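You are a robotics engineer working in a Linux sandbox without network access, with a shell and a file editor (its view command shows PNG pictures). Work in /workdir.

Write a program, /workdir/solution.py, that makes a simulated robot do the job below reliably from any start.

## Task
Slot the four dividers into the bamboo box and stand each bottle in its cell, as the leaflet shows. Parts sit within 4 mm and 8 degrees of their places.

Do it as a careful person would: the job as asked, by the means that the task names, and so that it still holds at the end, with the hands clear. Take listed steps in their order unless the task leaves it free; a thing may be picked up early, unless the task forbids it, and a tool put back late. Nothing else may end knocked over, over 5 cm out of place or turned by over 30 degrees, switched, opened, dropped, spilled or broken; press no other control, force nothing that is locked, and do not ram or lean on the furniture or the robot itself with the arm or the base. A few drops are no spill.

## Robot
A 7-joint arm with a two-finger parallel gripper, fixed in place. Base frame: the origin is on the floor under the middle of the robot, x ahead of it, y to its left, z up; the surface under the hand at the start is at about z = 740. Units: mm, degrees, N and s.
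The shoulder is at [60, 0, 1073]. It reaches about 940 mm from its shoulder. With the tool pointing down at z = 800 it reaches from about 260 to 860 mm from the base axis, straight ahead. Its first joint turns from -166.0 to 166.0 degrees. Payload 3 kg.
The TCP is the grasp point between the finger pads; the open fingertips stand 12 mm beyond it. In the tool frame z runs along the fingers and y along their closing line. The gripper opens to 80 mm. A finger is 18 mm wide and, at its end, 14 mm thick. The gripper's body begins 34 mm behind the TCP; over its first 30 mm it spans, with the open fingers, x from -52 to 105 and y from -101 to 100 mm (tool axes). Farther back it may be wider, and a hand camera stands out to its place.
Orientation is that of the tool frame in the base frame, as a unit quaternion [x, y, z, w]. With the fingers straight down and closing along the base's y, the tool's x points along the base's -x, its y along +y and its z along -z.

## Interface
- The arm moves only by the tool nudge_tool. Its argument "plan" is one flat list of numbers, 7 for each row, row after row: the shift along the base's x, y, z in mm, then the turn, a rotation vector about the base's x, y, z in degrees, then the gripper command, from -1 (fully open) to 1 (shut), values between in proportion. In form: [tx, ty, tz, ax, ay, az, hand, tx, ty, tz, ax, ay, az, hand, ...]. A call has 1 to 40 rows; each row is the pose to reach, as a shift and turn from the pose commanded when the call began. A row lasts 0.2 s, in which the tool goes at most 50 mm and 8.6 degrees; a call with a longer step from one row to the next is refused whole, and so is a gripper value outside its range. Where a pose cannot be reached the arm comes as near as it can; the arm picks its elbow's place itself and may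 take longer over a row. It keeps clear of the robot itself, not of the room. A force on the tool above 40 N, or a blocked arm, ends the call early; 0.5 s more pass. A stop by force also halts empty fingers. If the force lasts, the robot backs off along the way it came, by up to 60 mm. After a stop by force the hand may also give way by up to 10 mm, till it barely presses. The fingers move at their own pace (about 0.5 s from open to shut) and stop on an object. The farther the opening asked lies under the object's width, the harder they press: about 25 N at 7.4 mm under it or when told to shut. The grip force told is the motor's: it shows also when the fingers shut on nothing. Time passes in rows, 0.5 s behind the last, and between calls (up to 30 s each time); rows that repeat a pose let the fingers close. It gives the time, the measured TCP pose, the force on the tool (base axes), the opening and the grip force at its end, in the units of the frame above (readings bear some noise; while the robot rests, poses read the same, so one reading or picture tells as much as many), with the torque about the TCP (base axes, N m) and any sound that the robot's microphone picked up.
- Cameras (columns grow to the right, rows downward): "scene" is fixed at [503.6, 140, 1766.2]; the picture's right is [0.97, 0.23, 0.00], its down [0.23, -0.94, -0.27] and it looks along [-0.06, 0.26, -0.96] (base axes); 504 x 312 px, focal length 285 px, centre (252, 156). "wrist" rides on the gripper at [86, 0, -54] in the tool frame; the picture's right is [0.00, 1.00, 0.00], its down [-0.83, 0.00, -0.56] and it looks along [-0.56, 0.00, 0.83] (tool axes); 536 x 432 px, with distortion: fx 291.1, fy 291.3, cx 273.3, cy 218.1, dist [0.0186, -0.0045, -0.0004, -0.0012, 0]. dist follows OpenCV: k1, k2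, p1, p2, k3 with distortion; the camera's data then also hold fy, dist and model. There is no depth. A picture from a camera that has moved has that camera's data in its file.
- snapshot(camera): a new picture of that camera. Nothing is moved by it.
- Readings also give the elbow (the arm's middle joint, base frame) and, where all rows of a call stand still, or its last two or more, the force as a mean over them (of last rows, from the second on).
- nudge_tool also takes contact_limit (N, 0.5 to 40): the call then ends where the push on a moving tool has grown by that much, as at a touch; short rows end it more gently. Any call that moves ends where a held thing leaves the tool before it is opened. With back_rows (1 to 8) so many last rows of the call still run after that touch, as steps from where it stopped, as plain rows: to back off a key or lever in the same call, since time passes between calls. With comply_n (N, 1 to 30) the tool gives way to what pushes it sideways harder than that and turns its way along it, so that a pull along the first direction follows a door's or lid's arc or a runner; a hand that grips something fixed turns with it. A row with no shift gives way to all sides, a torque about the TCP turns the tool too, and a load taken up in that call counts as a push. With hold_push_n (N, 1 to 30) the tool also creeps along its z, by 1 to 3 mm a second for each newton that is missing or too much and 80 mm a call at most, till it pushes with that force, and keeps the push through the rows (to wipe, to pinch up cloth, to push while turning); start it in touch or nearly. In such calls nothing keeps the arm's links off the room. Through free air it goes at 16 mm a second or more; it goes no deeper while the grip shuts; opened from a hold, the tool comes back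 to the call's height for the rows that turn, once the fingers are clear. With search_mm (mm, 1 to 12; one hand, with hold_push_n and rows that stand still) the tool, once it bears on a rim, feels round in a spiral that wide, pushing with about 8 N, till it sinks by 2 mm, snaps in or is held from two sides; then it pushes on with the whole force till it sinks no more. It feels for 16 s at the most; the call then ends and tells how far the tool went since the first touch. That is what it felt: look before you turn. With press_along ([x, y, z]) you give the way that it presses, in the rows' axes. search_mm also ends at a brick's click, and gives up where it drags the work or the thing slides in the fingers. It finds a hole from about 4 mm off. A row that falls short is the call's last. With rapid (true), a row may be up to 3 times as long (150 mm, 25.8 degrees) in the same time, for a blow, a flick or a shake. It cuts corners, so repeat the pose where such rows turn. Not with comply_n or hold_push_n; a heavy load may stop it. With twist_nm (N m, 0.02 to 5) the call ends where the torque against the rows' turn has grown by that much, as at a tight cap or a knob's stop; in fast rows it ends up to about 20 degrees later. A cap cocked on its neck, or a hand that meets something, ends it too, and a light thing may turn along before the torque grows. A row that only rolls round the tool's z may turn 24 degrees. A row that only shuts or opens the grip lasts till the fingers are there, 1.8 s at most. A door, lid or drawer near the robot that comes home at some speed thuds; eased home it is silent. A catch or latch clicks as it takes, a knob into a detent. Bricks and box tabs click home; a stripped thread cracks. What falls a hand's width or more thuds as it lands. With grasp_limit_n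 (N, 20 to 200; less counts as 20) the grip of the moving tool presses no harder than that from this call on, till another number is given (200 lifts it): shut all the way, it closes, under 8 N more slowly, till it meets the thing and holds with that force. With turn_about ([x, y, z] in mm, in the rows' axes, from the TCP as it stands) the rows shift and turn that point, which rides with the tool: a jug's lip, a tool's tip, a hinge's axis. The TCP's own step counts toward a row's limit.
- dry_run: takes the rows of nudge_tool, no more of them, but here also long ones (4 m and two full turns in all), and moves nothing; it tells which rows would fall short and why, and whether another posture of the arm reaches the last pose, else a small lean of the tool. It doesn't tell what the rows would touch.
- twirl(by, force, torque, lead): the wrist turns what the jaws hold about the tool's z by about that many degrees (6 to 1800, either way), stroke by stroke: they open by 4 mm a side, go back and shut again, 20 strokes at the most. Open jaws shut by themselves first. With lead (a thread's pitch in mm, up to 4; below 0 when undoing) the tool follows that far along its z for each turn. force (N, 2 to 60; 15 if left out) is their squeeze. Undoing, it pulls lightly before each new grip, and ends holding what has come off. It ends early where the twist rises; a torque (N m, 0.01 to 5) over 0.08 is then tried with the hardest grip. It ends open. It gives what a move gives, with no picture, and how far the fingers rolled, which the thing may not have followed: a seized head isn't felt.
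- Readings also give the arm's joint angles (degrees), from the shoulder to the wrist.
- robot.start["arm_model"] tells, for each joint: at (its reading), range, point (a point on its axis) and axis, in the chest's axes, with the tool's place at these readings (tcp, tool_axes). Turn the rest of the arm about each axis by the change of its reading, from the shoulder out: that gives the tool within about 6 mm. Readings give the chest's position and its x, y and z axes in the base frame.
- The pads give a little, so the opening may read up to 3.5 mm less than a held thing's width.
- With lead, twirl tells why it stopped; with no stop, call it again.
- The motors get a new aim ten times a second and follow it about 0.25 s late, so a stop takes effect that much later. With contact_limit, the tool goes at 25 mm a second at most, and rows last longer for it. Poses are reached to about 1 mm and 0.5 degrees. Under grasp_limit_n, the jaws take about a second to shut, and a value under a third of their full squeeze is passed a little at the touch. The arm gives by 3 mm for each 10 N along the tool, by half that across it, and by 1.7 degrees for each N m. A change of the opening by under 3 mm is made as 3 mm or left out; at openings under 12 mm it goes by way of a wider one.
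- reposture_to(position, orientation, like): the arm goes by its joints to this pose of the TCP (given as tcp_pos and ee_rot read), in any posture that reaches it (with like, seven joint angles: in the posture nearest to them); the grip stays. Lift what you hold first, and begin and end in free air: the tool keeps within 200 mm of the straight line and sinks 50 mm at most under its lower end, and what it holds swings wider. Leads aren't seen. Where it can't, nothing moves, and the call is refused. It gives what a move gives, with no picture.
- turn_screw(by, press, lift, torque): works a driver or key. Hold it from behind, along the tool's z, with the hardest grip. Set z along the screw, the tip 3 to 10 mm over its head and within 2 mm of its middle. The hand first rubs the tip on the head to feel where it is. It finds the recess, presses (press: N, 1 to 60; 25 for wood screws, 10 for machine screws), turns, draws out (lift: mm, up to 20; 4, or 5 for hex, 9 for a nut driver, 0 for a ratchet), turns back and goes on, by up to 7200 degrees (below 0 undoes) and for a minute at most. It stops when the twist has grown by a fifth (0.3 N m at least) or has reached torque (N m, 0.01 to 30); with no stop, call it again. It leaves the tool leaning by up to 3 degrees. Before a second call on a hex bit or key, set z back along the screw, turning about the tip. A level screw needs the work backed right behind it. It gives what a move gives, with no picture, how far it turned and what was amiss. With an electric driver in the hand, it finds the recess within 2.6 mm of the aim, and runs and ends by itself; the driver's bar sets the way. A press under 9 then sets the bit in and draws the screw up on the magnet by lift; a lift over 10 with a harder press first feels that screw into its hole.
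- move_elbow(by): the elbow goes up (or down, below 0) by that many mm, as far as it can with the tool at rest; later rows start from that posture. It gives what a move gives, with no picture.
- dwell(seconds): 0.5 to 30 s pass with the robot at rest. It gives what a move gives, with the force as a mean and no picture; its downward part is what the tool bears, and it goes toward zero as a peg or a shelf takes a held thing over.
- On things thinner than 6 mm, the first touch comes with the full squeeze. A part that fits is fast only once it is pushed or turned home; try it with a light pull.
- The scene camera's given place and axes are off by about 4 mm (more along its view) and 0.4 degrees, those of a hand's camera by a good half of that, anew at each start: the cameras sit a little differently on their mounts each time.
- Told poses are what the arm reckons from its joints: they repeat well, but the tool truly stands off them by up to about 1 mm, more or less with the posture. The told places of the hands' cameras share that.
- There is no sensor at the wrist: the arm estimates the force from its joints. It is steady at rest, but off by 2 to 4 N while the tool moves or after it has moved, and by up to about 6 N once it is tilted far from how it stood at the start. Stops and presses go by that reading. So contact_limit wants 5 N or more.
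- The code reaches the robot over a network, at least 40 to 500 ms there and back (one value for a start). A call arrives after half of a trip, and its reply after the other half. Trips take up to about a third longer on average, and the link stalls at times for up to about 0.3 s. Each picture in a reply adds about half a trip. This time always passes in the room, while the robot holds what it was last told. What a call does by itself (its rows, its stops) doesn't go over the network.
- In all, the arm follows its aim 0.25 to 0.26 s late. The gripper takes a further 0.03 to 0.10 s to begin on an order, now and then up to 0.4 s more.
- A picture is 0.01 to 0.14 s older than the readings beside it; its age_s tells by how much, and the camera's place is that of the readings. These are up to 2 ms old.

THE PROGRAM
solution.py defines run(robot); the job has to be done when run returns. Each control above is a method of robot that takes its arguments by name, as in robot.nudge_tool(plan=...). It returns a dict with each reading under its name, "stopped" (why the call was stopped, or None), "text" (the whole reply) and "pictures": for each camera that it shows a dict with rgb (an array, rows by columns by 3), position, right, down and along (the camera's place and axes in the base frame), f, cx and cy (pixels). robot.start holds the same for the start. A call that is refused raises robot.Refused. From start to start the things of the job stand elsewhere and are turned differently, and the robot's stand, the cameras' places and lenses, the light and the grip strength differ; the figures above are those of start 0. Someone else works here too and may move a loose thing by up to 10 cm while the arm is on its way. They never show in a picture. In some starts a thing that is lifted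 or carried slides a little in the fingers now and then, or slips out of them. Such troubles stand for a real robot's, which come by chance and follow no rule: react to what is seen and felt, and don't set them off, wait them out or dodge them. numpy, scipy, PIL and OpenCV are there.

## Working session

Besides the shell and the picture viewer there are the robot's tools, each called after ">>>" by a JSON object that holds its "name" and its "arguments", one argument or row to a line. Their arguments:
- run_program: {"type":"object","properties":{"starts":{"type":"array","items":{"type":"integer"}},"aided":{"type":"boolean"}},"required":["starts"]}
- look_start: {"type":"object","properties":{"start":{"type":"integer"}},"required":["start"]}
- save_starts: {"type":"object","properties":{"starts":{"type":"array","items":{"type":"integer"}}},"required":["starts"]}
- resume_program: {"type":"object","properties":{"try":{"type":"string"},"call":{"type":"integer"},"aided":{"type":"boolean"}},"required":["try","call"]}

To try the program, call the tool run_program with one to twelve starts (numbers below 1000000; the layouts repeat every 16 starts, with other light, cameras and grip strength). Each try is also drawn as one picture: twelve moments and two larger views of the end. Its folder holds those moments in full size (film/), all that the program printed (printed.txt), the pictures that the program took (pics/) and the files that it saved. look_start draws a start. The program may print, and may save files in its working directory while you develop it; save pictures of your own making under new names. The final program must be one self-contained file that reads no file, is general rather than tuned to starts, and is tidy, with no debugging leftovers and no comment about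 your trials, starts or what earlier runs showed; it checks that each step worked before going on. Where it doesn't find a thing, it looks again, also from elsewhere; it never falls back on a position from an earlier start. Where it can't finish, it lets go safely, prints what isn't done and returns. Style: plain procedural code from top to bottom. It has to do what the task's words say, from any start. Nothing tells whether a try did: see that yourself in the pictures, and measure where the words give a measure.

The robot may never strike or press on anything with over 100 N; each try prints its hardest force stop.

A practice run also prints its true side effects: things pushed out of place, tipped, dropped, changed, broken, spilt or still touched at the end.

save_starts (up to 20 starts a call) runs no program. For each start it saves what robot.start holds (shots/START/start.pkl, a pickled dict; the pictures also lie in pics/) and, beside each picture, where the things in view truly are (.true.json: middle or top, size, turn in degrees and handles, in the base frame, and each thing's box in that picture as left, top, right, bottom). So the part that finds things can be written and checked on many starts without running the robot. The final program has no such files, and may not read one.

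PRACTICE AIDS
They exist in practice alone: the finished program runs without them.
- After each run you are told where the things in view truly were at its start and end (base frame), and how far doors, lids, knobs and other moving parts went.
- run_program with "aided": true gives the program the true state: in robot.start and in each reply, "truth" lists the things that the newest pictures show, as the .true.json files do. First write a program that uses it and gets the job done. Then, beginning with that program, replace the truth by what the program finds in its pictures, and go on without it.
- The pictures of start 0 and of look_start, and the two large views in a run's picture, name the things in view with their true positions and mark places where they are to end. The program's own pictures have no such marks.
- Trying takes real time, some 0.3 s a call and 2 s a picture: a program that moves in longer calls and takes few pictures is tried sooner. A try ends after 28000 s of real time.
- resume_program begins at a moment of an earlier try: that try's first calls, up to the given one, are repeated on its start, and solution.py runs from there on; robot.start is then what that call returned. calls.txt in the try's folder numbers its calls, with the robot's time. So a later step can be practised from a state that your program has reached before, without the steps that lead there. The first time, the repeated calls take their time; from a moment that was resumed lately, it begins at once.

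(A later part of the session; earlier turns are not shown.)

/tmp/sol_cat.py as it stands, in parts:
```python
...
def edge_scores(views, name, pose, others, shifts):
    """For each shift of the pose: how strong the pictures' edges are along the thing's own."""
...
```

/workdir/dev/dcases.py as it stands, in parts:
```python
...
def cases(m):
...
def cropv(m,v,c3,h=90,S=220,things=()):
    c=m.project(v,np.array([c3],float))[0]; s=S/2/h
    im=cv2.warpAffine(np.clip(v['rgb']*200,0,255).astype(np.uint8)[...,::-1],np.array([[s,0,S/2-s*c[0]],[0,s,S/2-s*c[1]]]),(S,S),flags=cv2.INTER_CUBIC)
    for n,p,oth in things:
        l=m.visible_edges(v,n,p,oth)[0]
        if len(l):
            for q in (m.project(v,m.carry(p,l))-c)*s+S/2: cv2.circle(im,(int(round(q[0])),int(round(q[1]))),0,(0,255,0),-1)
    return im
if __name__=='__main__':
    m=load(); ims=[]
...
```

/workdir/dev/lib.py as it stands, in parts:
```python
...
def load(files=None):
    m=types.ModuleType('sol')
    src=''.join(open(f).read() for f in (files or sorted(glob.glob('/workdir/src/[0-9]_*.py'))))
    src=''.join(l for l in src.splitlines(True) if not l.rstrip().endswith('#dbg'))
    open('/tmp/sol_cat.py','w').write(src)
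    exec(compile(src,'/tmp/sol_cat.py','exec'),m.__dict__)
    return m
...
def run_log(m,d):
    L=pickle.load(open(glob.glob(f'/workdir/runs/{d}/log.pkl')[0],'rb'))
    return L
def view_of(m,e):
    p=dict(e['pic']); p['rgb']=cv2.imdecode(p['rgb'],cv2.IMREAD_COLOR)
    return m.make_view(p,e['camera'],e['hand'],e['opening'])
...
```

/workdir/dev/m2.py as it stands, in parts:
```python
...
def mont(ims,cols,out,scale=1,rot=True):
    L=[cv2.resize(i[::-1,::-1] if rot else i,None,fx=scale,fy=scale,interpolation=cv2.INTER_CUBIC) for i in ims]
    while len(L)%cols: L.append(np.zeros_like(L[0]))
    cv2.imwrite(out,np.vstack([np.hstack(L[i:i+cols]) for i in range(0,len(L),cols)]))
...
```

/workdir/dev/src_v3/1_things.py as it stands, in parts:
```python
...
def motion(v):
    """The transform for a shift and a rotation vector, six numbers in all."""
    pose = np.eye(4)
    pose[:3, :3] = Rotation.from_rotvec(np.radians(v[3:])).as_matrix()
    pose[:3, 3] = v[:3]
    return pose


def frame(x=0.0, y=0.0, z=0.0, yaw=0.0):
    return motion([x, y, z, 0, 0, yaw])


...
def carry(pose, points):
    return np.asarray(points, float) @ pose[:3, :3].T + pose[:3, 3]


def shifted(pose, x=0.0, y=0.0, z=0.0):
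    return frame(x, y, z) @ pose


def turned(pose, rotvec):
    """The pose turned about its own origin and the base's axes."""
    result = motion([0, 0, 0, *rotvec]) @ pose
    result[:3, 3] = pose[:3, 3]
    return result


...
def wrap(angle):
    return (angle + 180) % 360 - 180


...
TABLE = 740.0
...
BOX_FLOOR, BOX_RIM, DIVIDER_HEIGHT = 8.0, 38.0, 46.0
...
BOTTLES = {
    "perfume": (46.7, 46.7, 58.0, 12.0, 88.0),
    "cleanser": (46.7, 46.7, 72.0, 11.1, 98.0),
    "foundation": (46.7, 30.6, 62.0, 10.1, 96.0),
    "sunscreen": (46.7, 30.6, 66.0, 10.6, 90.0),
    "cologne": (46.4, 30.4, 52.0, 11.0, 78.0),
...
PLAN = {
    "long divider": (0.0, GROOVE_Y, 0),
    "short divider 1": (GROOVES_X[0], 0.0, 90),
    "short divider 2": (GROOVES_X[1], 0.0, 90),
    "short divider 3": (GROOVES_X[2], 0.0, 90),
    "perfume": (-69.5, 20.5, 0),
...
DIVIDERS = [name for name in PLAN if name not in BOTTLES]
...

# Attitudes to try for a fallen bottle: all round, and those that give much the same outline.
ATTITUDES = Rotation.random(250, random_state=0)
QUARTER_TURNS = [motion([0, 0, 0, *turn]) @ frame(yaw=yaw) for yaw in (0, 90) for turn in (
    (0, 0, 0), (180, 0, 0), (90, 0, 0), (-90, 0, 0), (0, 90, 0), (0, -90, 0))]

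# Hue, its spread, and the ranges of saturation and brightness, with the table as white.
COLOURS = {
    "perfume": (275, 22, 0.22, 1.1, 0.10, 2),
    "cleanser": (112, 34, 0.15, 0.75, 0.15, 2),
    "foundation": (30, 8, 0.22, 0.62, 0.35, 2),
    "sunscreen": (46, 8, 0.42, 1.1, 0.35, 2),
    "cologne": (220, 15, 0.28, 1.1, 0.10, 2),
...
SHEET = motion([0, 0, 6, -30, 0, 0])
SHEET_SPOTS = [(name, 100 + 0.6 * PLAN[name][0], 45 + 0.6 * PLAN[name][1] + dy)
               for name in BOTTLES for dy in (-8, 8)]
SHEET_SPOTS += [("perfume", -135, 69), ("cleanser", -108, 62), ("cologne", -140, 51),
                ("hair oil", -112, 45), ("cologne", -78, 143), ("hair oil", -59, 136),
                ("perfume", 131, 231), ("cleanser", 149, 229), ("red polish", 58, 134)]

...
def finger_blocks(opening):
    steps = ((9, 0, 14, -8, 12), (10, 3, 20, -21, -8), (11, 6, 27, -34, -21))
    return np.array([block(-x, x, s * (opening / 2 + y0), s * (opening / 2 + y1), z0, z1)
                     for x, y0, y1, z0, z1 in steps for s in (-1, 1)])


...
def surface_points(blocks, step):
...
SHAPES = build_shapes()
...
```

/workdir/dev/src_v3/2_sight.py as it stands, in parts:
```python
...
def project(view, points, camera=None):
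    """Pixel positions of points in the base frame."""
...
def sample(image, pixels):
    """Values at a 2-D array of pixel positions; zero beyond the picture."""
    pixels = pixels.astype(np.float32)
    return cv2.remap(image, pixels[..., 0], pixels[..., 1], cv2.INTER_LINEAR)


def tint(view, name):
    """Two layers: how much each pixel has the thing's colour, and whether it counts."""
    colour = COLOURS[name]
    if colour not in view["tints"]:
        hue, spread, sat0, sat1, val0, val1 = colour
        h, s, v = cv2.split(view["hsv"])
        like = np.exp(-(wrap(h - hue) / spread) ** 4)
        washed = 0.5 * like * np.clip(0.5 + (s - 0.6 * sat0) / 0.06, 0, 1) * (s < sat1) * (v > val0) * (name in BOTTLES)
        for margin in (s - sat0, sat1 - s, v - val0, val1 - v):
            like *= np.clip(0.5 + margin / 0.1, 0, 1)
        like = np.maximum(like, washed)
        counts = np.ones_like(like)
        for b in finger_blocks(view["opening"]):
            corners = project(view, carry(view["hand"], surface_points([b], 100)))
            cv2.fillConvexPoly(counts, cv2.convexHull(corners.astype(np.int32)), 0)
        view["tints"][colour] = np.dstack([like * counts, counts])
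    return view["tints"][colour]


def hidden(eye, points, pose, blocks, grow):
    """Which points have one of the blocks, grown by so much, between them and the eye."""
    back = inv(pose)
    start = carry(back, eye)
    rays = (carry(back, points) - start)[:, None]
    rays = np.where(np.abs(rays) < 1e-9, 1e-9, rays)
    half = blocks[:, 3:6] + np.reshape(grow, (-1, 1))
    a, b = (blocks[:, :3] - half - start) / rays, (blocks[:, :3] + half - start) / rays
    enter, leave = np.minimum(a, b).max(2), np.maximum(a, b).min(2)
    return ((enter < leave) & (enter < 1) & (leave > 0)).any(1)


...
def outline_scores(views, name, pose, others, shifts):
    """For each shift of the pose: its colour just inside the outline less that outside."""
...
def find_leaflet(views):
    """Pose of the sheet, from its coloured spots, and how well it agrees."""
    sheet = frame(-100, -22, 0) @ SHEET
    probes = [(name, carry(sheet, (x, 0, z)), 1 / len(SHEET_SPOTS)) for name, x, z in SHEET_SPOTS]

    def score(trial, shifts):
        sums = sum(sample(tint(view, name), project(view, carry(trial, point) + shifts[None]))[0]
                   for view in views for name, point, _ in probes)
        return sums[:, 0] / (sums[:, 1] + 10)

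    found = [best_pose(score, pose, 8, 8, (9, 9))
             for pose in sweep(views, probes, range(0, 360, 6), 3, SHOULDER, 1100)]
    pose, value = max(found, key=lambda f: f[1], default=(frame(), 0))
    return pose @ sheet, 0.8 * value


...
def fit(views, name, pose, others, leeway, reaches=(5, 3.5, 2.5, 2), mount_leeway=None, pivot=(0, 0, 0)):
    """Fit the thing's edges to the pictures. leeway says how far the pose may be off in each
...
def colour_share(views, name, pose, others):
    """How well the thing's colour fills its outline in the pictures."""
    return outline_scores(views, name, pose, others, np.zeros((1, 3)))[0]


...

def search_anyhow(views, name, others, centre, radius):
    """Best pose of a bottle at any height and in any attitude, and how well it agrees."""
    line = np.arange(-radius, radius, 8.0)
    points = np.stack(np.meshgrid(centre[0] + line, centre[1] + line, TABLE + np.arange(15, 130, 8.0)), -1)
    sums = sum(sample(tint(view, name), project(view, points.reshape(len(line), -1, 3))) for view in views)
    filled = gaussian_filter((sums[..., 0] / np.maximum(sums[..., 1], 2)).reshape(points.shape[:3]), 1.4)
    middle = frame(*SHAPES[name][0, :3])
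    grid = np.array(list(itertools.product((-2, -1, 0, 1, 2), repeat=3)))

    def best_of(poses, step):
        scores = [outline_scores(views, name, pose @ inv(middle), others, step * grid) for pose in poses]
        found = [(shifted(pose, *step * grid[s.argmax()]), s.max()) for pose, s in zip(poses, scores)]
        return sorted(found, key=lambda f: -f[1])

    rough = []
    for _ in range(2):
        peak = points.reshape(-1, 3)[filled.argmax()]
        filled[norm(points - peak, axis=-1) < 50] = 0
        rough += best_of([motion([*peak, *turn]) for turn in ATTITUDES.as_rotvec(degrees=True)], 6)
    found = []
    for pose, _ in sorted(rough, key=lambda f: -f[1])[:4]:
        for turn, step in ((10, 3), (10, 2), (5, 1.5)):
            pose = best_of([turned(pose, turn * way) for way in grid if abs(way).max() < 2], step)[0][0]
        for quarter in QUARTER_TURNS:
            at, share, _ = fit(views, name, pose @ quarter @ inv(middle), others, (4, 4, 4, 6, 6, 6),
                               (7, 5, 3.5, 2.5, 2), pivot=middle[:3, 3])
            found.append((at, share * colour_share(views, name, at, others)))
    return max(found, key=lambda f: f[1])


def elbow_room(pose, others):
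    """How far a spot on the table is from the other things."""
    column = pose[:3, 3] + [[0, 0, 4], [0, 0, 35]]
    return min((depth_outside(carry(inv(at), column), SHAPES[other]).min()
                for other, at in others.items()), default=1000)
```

View /workdir/dev/a.png

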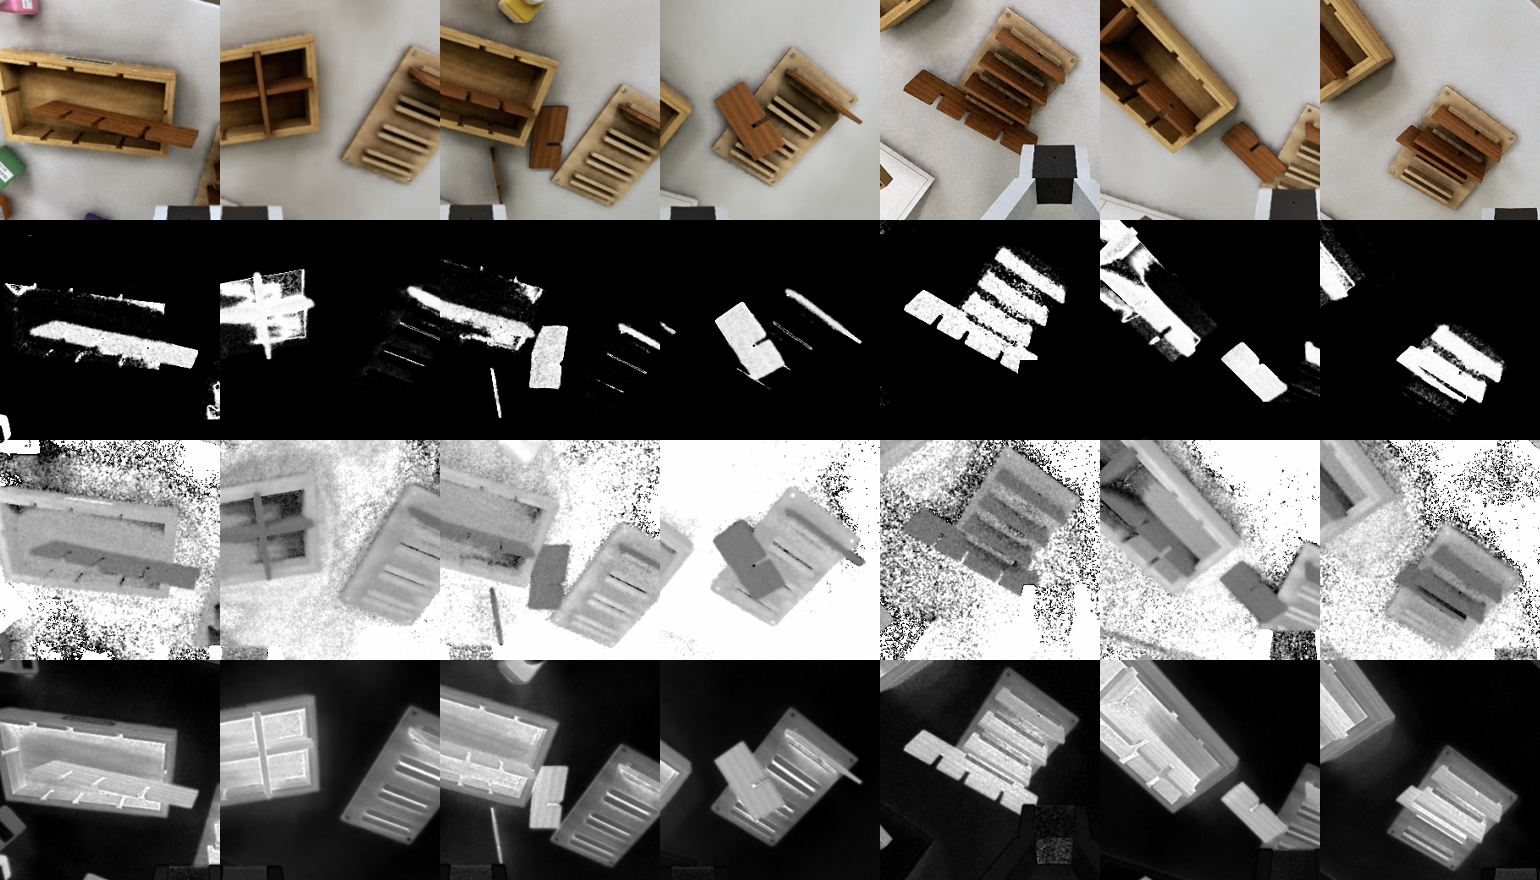

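```bash
cd /workdir; python3 - <<'EOF'
p='src/2_sight.py'; s=open(p).read()
old=s[s.index('def tint(view, name):'):s.index('def hidden(')]
new='''def blank(view, layers, pose, blocks):
    for b in blocks:
        corners = project(view, carry(pose, surface_points([b], 1000)))
        cv2.fillConvexPoly(layers, cv2.convexHull(corners.astype(np.int32)), 0)


def tint(view, name):
    """Two layers: how much each pixel has the thing's colour, and whether it counts."""
    colour = COLOURS[name]
    if colour not in view["tints"]:
        hue, spread, sat0, sat1, val0, val1 = colour
        h, s, v = cv2.split(view["hsv"])
        like = np.exp(-(wrap(h - hue) / spread) ** 4)
        washed = 0.5 * like * np.clip(0.5 + (s - 0.6 * sat0) / 0.06, 0, 1) * (s < sat1) * (v > val0) * (name in BOTTLES)
        for margin in (s - sat0, sat1 - s, v - val0, val1 - v):
            like *= np.clip(0.5 + margin / 0.1, 0, 1)
        view["tints"][colour] = np.dstack([np.maximum(like, washed), np.ones_like(like)])
        blank(view, view["tints"][colour], view["hand"], finger_blocks(view["opening"]))
    return view["tints"][colour]


def unexplained(view, name, others):
    """The view with the other brown and orange things left out of count."""
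    layers = tint(view, name).copy()
    for other in others.keys() & {*DIVIDERS, "hair oil"}:
        blank(view, layers, others[other], SHAPES[other] + [0, 0, 0, 1.5, 1.5, 1.5, 0])
    return {**view, "tints": {COLOURS[name]: layers}}


'''
s=s.replace(old,new)
old=s[s.index('def search_anyhow('):s.index('def elbow_room(')]
new='''def search_anyhow(views, name, others, centre, radius):
    """Best pose of a fallen part at any height and in any attitude, and how well it agrees."""
    line = np.arange(-radius, radius, 8.0)
    points = np.stack(np.meshgrid(centre[0] + line, centre[1] + line, TABLE + np.arange(3, 130, 8.0)), -1)
    pixels = points.reshape(len(line), -1, 3)
    sums = sum(sample(tint(unexplained(view, name, others), name), project(view, pixels)) for view in views)
    filled = gaussian_filter((sums[..., 0] / np.maximum(sums[..., 1], 2)).reshape(points.shape[:3]) ** 2, 1.4)
    middle = frame(z=BOTTLES[name][2] / 2 if name in BOTTLES else DIVIDER_HEIGHT / 2)
    grid = np.array(list(itertools.product((-2, -1, 0, 1, 2), repeat=3)))

    def best_of(poses, step):
        scores = [outline_scores(views, name, pose @ inv(middle), others, step * grid) for pose in poses]
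        found = [(shifted(pose, *step * grid[s.argmax()]), s.max()) for pose, s in zip(poses, scores)]
        return sorted(found, key=lambda f: -f[1])

    rough = []
    for _ in range(2 if name in BOTTLES else 4):
        peak = points.reshape(-1, 3)[filled.argmax()]
        filled[norm(points - peak, axis=-1) < 50] = 0
        rough += best_of([motion([*peak, *turn]) for turn in ATTITUDES.as_rotvec(degrees=True)], 7)[:3]
    found = []
    for pose, _ in sorted(rough, key=lambda f: -f[1])[:4 if name in BOTTLES else 8]:
        for turn, step in ((10, 6), (10, 3), (5, 3), (3, 1.5)):
            pose = best_of([turned(pose, turn * way) for way in grid if abs(way).max() < 2], step)[0][0]
        for alike in QUARTER_TURNS if name in BOTTLES else HALF_TURNS:
            at, share, _ = fit(views, name, pose @ alike @ inv(middle), others, (4, 4, 4, 6, 6, 6),
                               (7, 5, 3.5, 2.5, 2), pivot=middle[:3, 3])
            found.append((at, share * colour_share(views, name, at, others)))
    return max(found, key=lambda f: f[1])


'''
s=s.replace(old,new); open(p,'w').write(s)
p='src/1_things.py'; s=open(p).read()
s=s.replace('''    (0, 0, 0), (180, 0, 0), (90, 0, 0), (-90, 0, 0), (0, 90, 0), (0, -90, 0))]
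''','''    (0, 0, 0), (180, 0, 0), (90, 0, 0), (-90, 0, 0), (0, 90, 0), (0, -90, 0))]
HALF_TURNS = [motion([0, 0, 0, roll, 0, 0]) @ frame(yaw=yaw) for roll in (0, 180) for yaw in (0, 180)]
''').replace("for a fallen bottle: all round","for a fallen part: all round")
s=s.replace('''(name, 100 + 0.6 * PLAN''','''(name, 109 + 0.6 * PLAN''').replace('''[("perfume", -135, 69), ("cleanser", -108, 62), ("cologne", -140, 51),
                ("hair oil", -112, 45), ("cologne", -78, 143), ("hair oil", -59, 136),
                ("perfume", 131, 231), ("cleanser", 149, 229), ("red polish", 58, 134)]''','''[("perfume", -126, 69), ("cleanser", -99, 62), ("cologne", -131, 51),
                ("hair oil", -103, 45), ("cologne", -69, 143), ("hair oil", -50, 136),
                ("perfume", 140, 231), ("cleanser", 158, 229), ("red polish", 67, 134)]''')
open(p,'w').write(s)
p='src/2_sight.py'; s=open(p).read()
s=s.replace("sheet = frame(-100, -22, 0) @ SHEET","sheet = frame(-109, -22, 0) @ SHEET"); open(p,'w').write(s)
EOF
cd dev; cat > t30.py <<'EOF'
from dcases import *
from multiprocessing import Pool
m=load(); C=cases(m)
TR={0:(328,469,790),1:(455,499,742),2:(232,642,771),3:(330,617,771),4:(511,571,771),5:(109,563,753),6:(393,746,763),7:(303,709,742),8:(386,538,742),9:(231,704,771),10:(222,637,760),11:(143,605,771),12:(134,673,771),13:(254,735,771),14:(193,801,771),15:(270,490,763),16:(338,679,771)}
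PREV={1:[0],2:[0,1],7:[6],9:[8],11:[10]}
def job_of(i):
    r,k,name,c,j=C[i]; L=run_log(m,r); V=[view_of(m,L[q]) for q in (k,k+1)]
    oth={n:p for n,p in L[k+1]['poses'].items() if n!=name}
    try:
        F=pickle.load(open('/tmp/dposes.pkl','rb'))
        for q in PREV.get(i,[]): oth[C[q][2]]=F[q]
    except Exception: pass
    return V,name,oth,c,L
def one(i):
    V,name,oth,c,L=job_of(i); t=time.time()
    p,q=m.search_anyhow(V,name,oth,c,280); mid=m.carry(p,(0,0,23))
    sh=m.fit(V,name,p,oth,m.LOOSE,(2,))[1]
    ims=[cropv(m,v,mid,70 if name[0]=='s' else 110,170,[(name,p,oth)]) for v in V]; cv2.putText(ims[0],str(i),(2,12),0,0.45,(0,0,255),1)
    return f'{i} {name} q {q:.2f} share {sh:.2f} mid {mid.round()} d {(mid-TR[i]).round() if i in TR else ""} up {p[2,:3].round(2)} t {time.time()-t:.0f}',ims,p
if __name__=='__main__':
    I=[int(a) for a in sys.argv[1:]] or range(len(C))
    with Pool(2) as P: R=P.map(one,I,1)
    for r in R: print(r[0])
    try: F=pickle.load(open('/tmp/dposes.pkl','rb'))
    except Exception: F={}
    F.update({i:r[2] for i,r in zip(I,R)}); pickle.dump(F,open('/tmp/dposes.pkl','wb'))
    mont([im for r in R for im in r[1]],10,'a.png',1,False)
EOF
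export OMP_NUM_THREADS=1 OPENBLAS_NUM_THREADS=1; python3 t30.py
```

```text
0 long divider q 0.63 share 0.87 mid [328. 468. 792.] d [-0. -1.  2.] up [-0.2   0.02  0.98] t 21
1 short divider 1 q 0.56 share 0.78 mid [291. 498. 801.] d [-164.   -1.   59.] up [ 0.19 -0.   -0.98] t 12
2 short divider 2 q 0.50 share 0.83 mid [290. 498. 805.] d [  58. -144.   34.] up [ 0.24  0.01 -0.97] t 13
3 short divider 2 q 0.68 share 0.85 mid [330. 619. 771.] d [ 0.  2. -0.] up [-0.    0.03  1.  ] t 14
4 short divider 1 q 0.64 share 0.92 mid [510. 571. 770.] d [-1.  0. -1.] up [-0.   -0.01  1.  ] t 17
5 short divider 2 q 0.41 share 0.62 mid [401. 466. 772.] d [292. -97.  19.] up [ 0.99  0.03 -0.16] t 15
6 short divider 1 q 0.54 share 0.76 mid [391. 747. 760.] d [-2.  1. -3.] up [-0.01 -0.03  1.  ] t 17
7 short divider 2 q 0.62 share 0.80 mid [302. 710. 742.] d [-1.  1. -0.] up [ 0.01 -1.   -0.  ] t 18
8 long divider q 0.71 share 0.90 mid [385. 538. 743.] d [-1.  0.  1.] up [0.   1.   0.04] t 23
9 short divider 1 q 0.73 share 0.92 mid [230. 703. 771.] d [-1. -1.  0.] up [ 0. -0.  1.] t 15
10 short divider 2 q 0.69 share 0.88 mid [223. 636. 761.] d [ 1. -1.  1.] up [-0.3  -0.95 -0.09] t 17
11 short divider 3 q 0.70 share 0.88 mid [224. 636. 760.] d [ 81.  31. -11.] up [-0.3  -0.95 -0.09] t 17
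12 short divider 2 q 0.64 share 0.94 mid [133. 673. 770.] d [-1.  0. -1.] up [0.   0.02 1.  ] t 17
13 long divider q 0.74 share 0.85 mid [254. 735. 772.] d [-0.  0.  1.] up [-0.    0.03  1.  ] t 25
14 long divider q 0.76 share 0.90 mid [193. 802. 772.] d [0. 1. 1.] up [-0.   -0.17  0.99] t 24
15 short divider 2 q 0.72 share 0.95 mid [271. 490. 765.] d [1. 0. 2.] up [-0.    0.01  1.  ] t 16
16 short divider 2 q 0.71 share 0.93 mid [338. 680. 769.] d [ 0.  1. -2.] up [ 0.   -0.02  1.  ] t 15
17 short divider 1 q 0.73 share 0.86 mid [391. 561. 742.] d  up [ 0.02 -1.    0.05] t 17
18 short divider 1 q 0.64 share 0.81 mid [354. 495. 764.] d  up [-0.01 -0.02  1.  ] t 13
19 long divider q 0.65 share 0.87 mid [212. 748. 753.] d  up [0.   0.87 0.49] t 22
20 short divider 2 q 0.72 share 0.84 mid [224. 643. 748.] d  up [ 0.09  0.99 -0.05] t 14
21 short divider 2 q 0.49 share 0.64 mid [264. 715. 762.] d  up [-0.01 -0.99  0.13] t 14
22 short divider 2 q 0.59 share 0.81 mid [197. 669. 785.] d  up [-0.    0.04  1.  ] t 13
23 long divider q 0.61 share 0.76 mid [337. 626. 747.] d  up [-0.01 -0.98  0.2 ] t 20
24 short divider 1 q 0.68 share 0.92 mid [148. 746. 772.] d  up [ 0.   -0.01  1.  ] t 11
```

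View /workdir/dev/a.png

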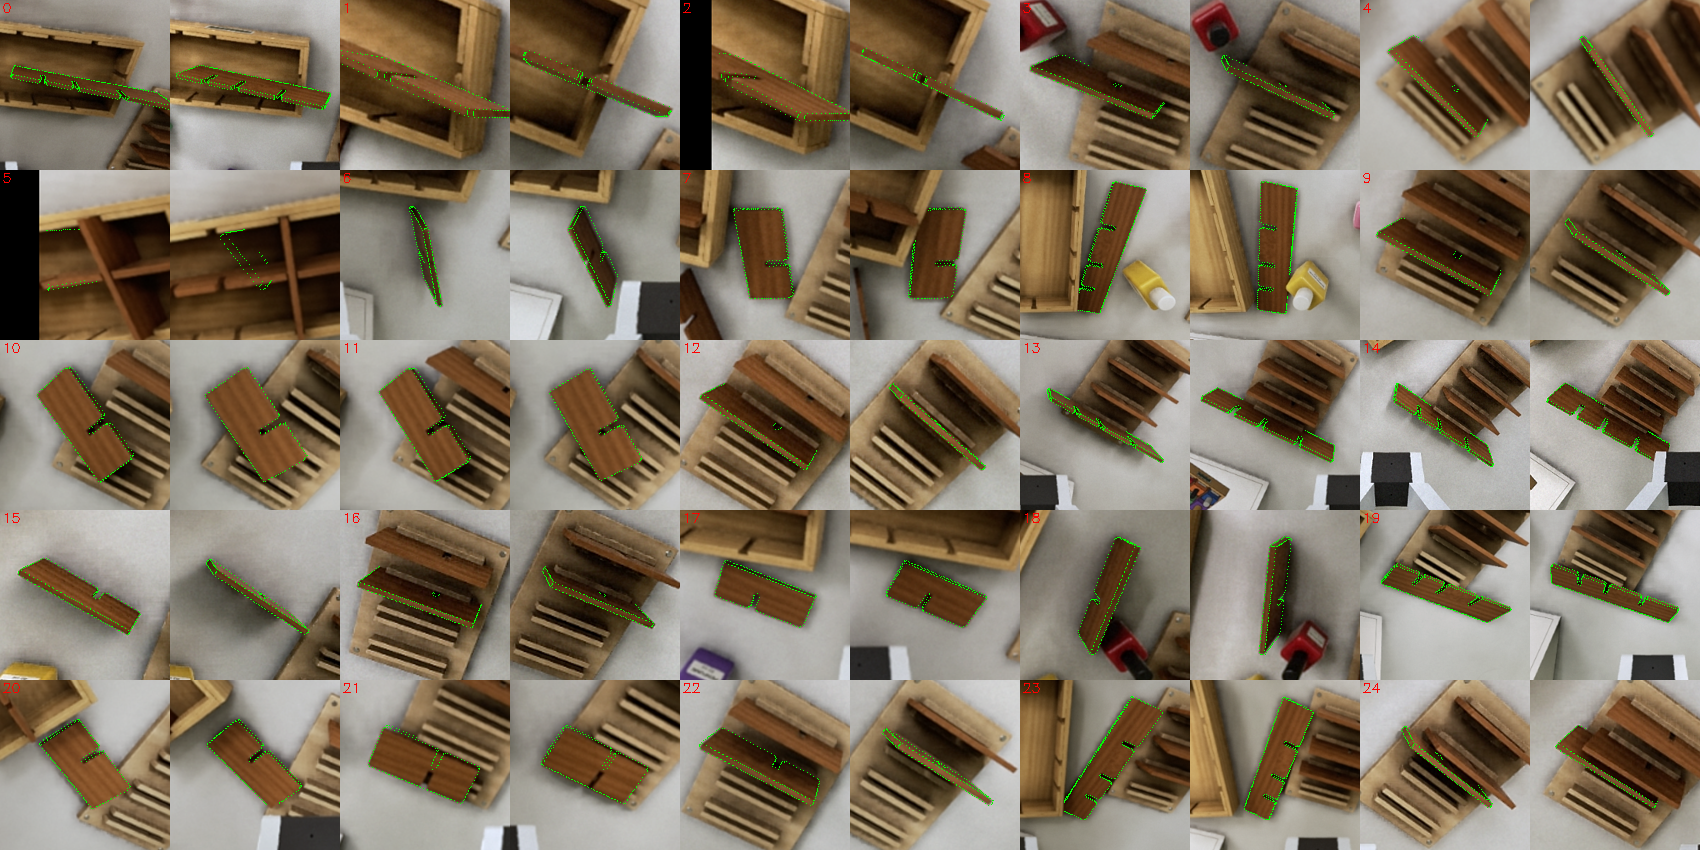

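```bash
cd /workdir; grep -h -A1 candidates runs/01[5-9]*/dbg.txt runs/021*/dbg.txt | grep -v '^--' | paste - - | awk -F'candidates' '{print $2}' | grep -E '^ \[[^]]*,[^]]*,[^]]*,[^]]*,' | sed 's/\t[0-9]* c[0-9]* p[0-9]* spot//' | cut -c1-130
```

```text
 [0.53, 0.0, 0.14, 0.14, 0.49] perfume 0.53 TRUE d=[-0.4  0.7  0. ] yaw=-0.3 tilt=0/0.0
 [0.64, 0.0, 0.13, 0.22, 0.58] foundation 0.64 TRUE d=[-0.9  0.1  0. ] yaw=-0.8 tilt=0/0.0
 [0.53, 0.0, 0.12, 0.25, 0.47] cologne 0.53 TRUE d=[-0.7  0.4 -0. ] yaw=0.1 tilt=0/0.0
 [0.72, 0.0, 0.15, 0.18, 0.67] pink polish 0.72 TRUE d=[ 0.3 -1.3 -0. ] yaw=-4.0 tilt=0/0.0
 [0.53, 0.0, 0.05, 0.1, 0.57] pink polish 0.57 TRUE d=[ 222.  -126.7  -23.4] yaw=84.4 tilt=0/89.5
 [0.25, 0.0, 0.75, 0.74, 0.73] pink polish 0.75 TRUE d=[0.8 0.3 0.2] yaw=17.3 tilt=90/90.0
 [0.18, -0.0, 0.71, 0.71, 0.69] cleanser 0.71 TRUE d=[0.2 0.  0.4] yaw=-50.1 tilt=90/90.0
 [0.6, -0.0, 0.24, 0.2, 0.59] sunscreen 0.6 TRUE d=[-0.3  1.1  0. ] yaw=0.4 tilt=0/0.0
 [0.63, -0.02, 0.13, 0.17, 0.57] sunscreen 0.63 TRUE d=[0.1 0.4 0. ] yaw=-1.7 tilt=0/0.0
 [0.68, 0.0, 0.19, 0.33, 0.58] cologne 0.68 TRUE d=[-0.7 -0.1  0. ] yaw=0.1 tilt=0/0.0
 [0.58, 0.0, 0.12, 0.16, 0.52] red polish 0.58 TRUE d=[ 0.5 -0.   0. ] yaw=0.1 tilt=0/0.0
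 [0.31, -0.0, 0.61, 0.65, 0.77] cleanser 0.77 TRUE d=[-1.5  1.5  2.4] yaw=0.6 tilt=90/91.8
 [0.53, 0.0, 0.15, 0.18, 0.48] cologne 0.53 TRUE d=[ 0.4 -2.1  0. ] yaw=-0.7 tilt=0/0.0
 [0.24, 0.0, 0.6, 0.55, 0.59] red polish 0.6 TRUE d=[-1.7  0.9  0.1] yaw=1.7 tilt=90/90.0
 [0.18, -0.0, 0.55, 0.66, 0.67] pink polish 0.67 TRUE d=[111.9 428.2 -22.1] yaw=-48.6 tilt=0/92.0
 [0.0, 0.57, 0.0, 0.0, 0.11] pink polish 0.57 TRUE d=[  2.7  -1.2 -58.9] yaw=4.2 tilt=0/0.0
 [0.0, 0.56, 0.0, 0.0, 0.39] pink polish 0.56 TRUE d=[  2.7  -1.  -58.9] yaw=4.6 tilt=0/0.0
 [0.0, 0.59, 0.0, 0.0, 0.57] pink polish 0.59 TRUE d=[  2.9  -1.1 -58.9] yaw=4.5 tilt=0/0.0
 [0.54, 0.0, 0.08, 0.1, 0.49] cleanser 0.54 TRUE d=[0.3 0.1 0. ] yaw=0.1 tilt=0/0.0
 [0.67, 0.0, 0.13, 0.09, 0.59] foundation 0.67 TRUE d=[ 0.8  0.2 -0. ] yaw=0.6 tilt=0/0.0
 [0.0, 0.55, 0.0, 0.0, 0.5] sunscreen 0.55 TRUE d=[ 0.3 -0.3  0. ] yaw=4.0 tilt=0/0.0
 [0.04, 0.0, 0.38, 0.05, 0.38] hair oil 0.38 TRUE d=[0.4 0.3 0.2] yaw=-82.1 tilt=90/90.0
 [0.17, 0.0, 0.51, 0.49, 0.49] red polish 0.51 TRUE d=[-0.9 -0.9  0.1] yaw=52.3 tilt=90/90.0
 [0.64, 0.0, 0.24, 0.27, 0.57] perfume 0.64 TRUE d=[-0.5 -0.9 -0. ] yaw=-0.4 tilt=0/0.0
 [0.32, 0.0, 0.73, 0.34, 0.72] cologne 0.73 TRUE d=[-0.5  0.2  0.2] yaw=-3.9 tilt=90/90.0
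 [0.0, 0.07, 0.0, 0.0, 0.64] red polish 0.64 TRUE d=[-0.1 -0.7 -0.2] yaw=0.4 tilt=55/57.4
 [0.04, -0.03, 0.0, 0.0, 0.56] pink polish 0.56 TRUE d=[-195.4 -247.2   28.4] yaw=-49.6 tilt=0/34.5
 [0.48, 0.0, 0.21, 0.2, 0.41] perfume 0.48 TRUE d=[-0.4  0.2 -0. ] yaw=0.1 tilt=0/0.0
 [0.65, 0.0, 0.17, 0.08, 0.59] foundation 0.65 TRUE d=[ 1.4 -0.7 -0. ] yaw=0.6 tilt=0/0.0
 [0.62, 0.0, 0.12, 0.2, 0.6] sunscreen 0.62 TRUE d=[-0.3 -0.7 -0. ] yaw=1.0 tilt=0/0.0
 [0.16, 0.0, 0.5, 0.64, 0.6] red polish 0.64 TRUE d=[ 1.7 -1.4  0.1] yaw=-1.7 tilt=90/90.0
 [0.27, 0.0, 0.5, 0.62, 0.55] perfume 0.62 TRUE d=[0.  0.8 0.4] yaw=0.4 tilt=90/90.0
 [0.32, 0.0, 0.11, 0.58, 0.53] hair oil 0.58 TRUE d=[1.2 0.5 0.2] yaw=0.8 tilt=90/90.0
 [0.15, 0.0, 0.5, 0.58, 0.6] red polish 0.6 TRUE d=[-0.1  1.4  1.2] yaw=0.9 tilt=90/92.3
 [0.23, 0.0, 0.55, 0.67, 0.71] red polish 0.71 TRUE d=[0.8 0.3 0.2] yaw=-0.6 tilt=90/91.4
```

```bash
cd /workdir/dev; cat > t31.py <<'EOF'
from t30 import *
F=pickle.load(open('/tmp/dposes.pkl','rb')); mid=m.frame(z=23); inv=np.linalg.inv
def notch(V,name,pose,oth):
    xs,zs=(m.GROOVES_X,np.arange(26,45,3.)) if name[0]=='l' else ([m.GROOVE_Y],np.arange(2,21,3.))
    tot=0
    for v in V:
        eye=v['camera'][:3,3]; le=m.carry(inv(pose),eye); side=np.sign(le[1]); facing=abs(le[1])/np.linalg.norm(le)
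        for x in xs:
            pts=m.carry(pose,[[(x+d,2.5*side,z) for z in zs] for d in (-7,0,7)])
            vis=~np.any([m.hidden(eye,pts[1],at,m.SHAPES[o],0.5) for o,at in oth.items()],0)
            px=m.project(v,pts); vis&=m.sample(m.tint(v,name),px)[...,1].min(0)>0.9
            c=m.sample(v['rgb'],px); d=np.minimum(np.linalg.norm(c[1]-c[0],axis=1),np.linalg.norm(c[1]-c[2],axis=1))/(0.1+c.mean((0,2)))
            tot+=(np.minimum(d,0.5)*vis).sum()*min(facing/0.3,1)
    return tot
for i in range(len(C)):
    if i in (1,2,5,11): continue
    V,name,oth,c,L=job_of(i); fl=[F[i]@mid@h@inv(mid) for h in m.HALF_TURNS]
    print(i,name[0],np.round([m.edge_scores(V,name,p,oth,np.zeros((1,3)))[0] for p in fl],3),np.round([notch(V,name,p,oth) for p in fl],1))
EOF
python3 t31.py
```

```text
0 l [0.73 0.59 0.62 0.61] [19.4  1.8  2.9  2. ]
3 s [0.78 0.76 0.69 0.68] [1.8 1.2 1.  0.8]
4 s [0.75 0.75 0.64 0.63] [0.6 0.1 0.3 0.3]
6 s [0.76 0.75 0.71 0.74] [0.5 0.5 0.4 3.9]
7 s [0.81 0.75 0.75 0.75] [7.  0.5 0.5 0.7]
8 l [0.83 0.71 0.72 0.7 ] [20.9  1.5  1.2  1.3]
9 s [0.79 0.78 0.67 0.66] [2.9 0.5 0.9 0.5]
10 s [0.78 0.7  0.71 0.7 ] [7.  0.3 0.3 0.5]
12 s [0.81 0.8  0.68 0.68] [2.1 0.5 0.9 0.7]
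13 l [0.78 0.63 0.72 0.71] [14.9  2.2  3.1  2.9]
14 l [0.81 0.67 0.73 0.72] [20.7  3.2  2.3  4.1]
15 s [0.79 0.77 0.73 0.72] [4.2 0.4 0.5 0.4]
16 s [0.79 0.78 0.69 0.69] [1.7 0.3 1.5 0.9]
17 s [0.82 0.76 0.75 0.76] [6.9 0.5 0.4 0.6]
18 s [0.76 0.74 0.7  0.7 ] [4.8 0.5 0.9 0.6]
19 l [0.81 0.69 0.69 0.68] [21.   1.   1.4  1.1]
20 s [0.79 0.72 0.74 0.74] [6.9 0.3 0.4 0.5]
21 s [0.69 0.71 0.75 0.68] [0.5 0.6 7.  0.4]
22 s [0.75 0.73 0.66 0.66] [2.8 0.7 0.7 1.2]
23 l [0.77 0.65 0.65 0.63] [20.8  1.5  1.6  1.3]
24 s [0.82 0.83 0.73 0.73] [0.2 0.6 0.8 0.6]
```

```bash
cd /workdir; for n in "long divider" "short divider 1" "short divider 2" "short divider 3"; do echo $n; grep -h "inspect $n" runs/01[2-9]*/dbg.txt runs/02*/dbg.txt | sed 's/.*share \([0-9.]*\) colour \([-0-9.]*\).*/\1,\2/' | sort -t, -k2 -n | awk '{a[NR]=$0} END{print NR, a[1],a[2],a[3],a[int(NR/4)],a[int(NR/2)],a[NR]}'; done; grep -h "inspect" runs/01[2-9]*/dbg.txt runs/02*/dbg.txt | grep -v divider | grep share | sed 's/.*inspect \(.*\) share \([0-9.]*\) colour \([-0-9.]*\).*/\2 \3 \1/' | sort -n | head -8;  grep -h " held " runs/01[2-9]*/dbg.txt runs/02*/dbg.txt | sed 's/.*held \(.*\) \([0-9.]*\) change \(\[[^]]*\]\).*/\2 \1 \3/' | sort -n | awk 'NR<8 || NR%250==0'
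```

```text
long divider
38 0.88,0.45 0.81,0.47 0.81,0.47 0.77,0.57 0.72,0.63 0.82,0.76
short divider 1
33 0.87,0.44 0.82,0.45 0.93,0.45 0.88,0.48 0.84,0.53 0.94,0.62
short divider 2
24 0.90,0.39 0.88,0.40 0.91,0.42 0.92,0.47 0.93,0.53 0.88,0.67
short divider 3
24 0.83,0.37 0.82,0.38 0.81,0.40 0.91,0.49 0.87,0.55 0.91,0.67
0.60 0.74 cologne
0.66 0.74 cologne
0.67 0.59 perfume
0.68 0.54 perfume
0.68 0.72 cologne
0.68 0.78 foundation
0.69 0.55 hair oil
0.69 0.57 red polish
0.42 cologne [0.27 0.3  0.28 0.49 0.01 0.01]
0.43 cologne [-0.11  0.01 -0.07 -0.1  -0.05  0.01]
0.45 cologne [0.12 0.19 0.07 0.17 0.05 0.09]
0.46 cologne [-0.25  0.76 -0.43  0.07  0.14  0.06]
0.48 cologne [ 0.15  0.2  -0.02  0.09  0.08  0.05]
0.48 cologne [-0.06 -0.04 -0.05 -0.14  0.05 -0.02]
0.48 cologne [-0.08 -0.08  0.04  0.07  0.09  0.06]
0.82 sunscreen [-0.12 -0.23  0.59  0.3   0.16 -0.2 ]
0.9 short divider 2 [ 0.21 -0.05  0.51  0.22 -0.26 -0.03]
535 c305 p77 move [ 0.  0. 35.  0. -0.  0.] err [ 0.38 -0.2   1.   -0.   -0.   -0.04] F [1.3, 0.0, -3.2] [0.0, 0.3, -0.17] w 0.0 stopped in row 6: the held thing left the tool; the commande
```

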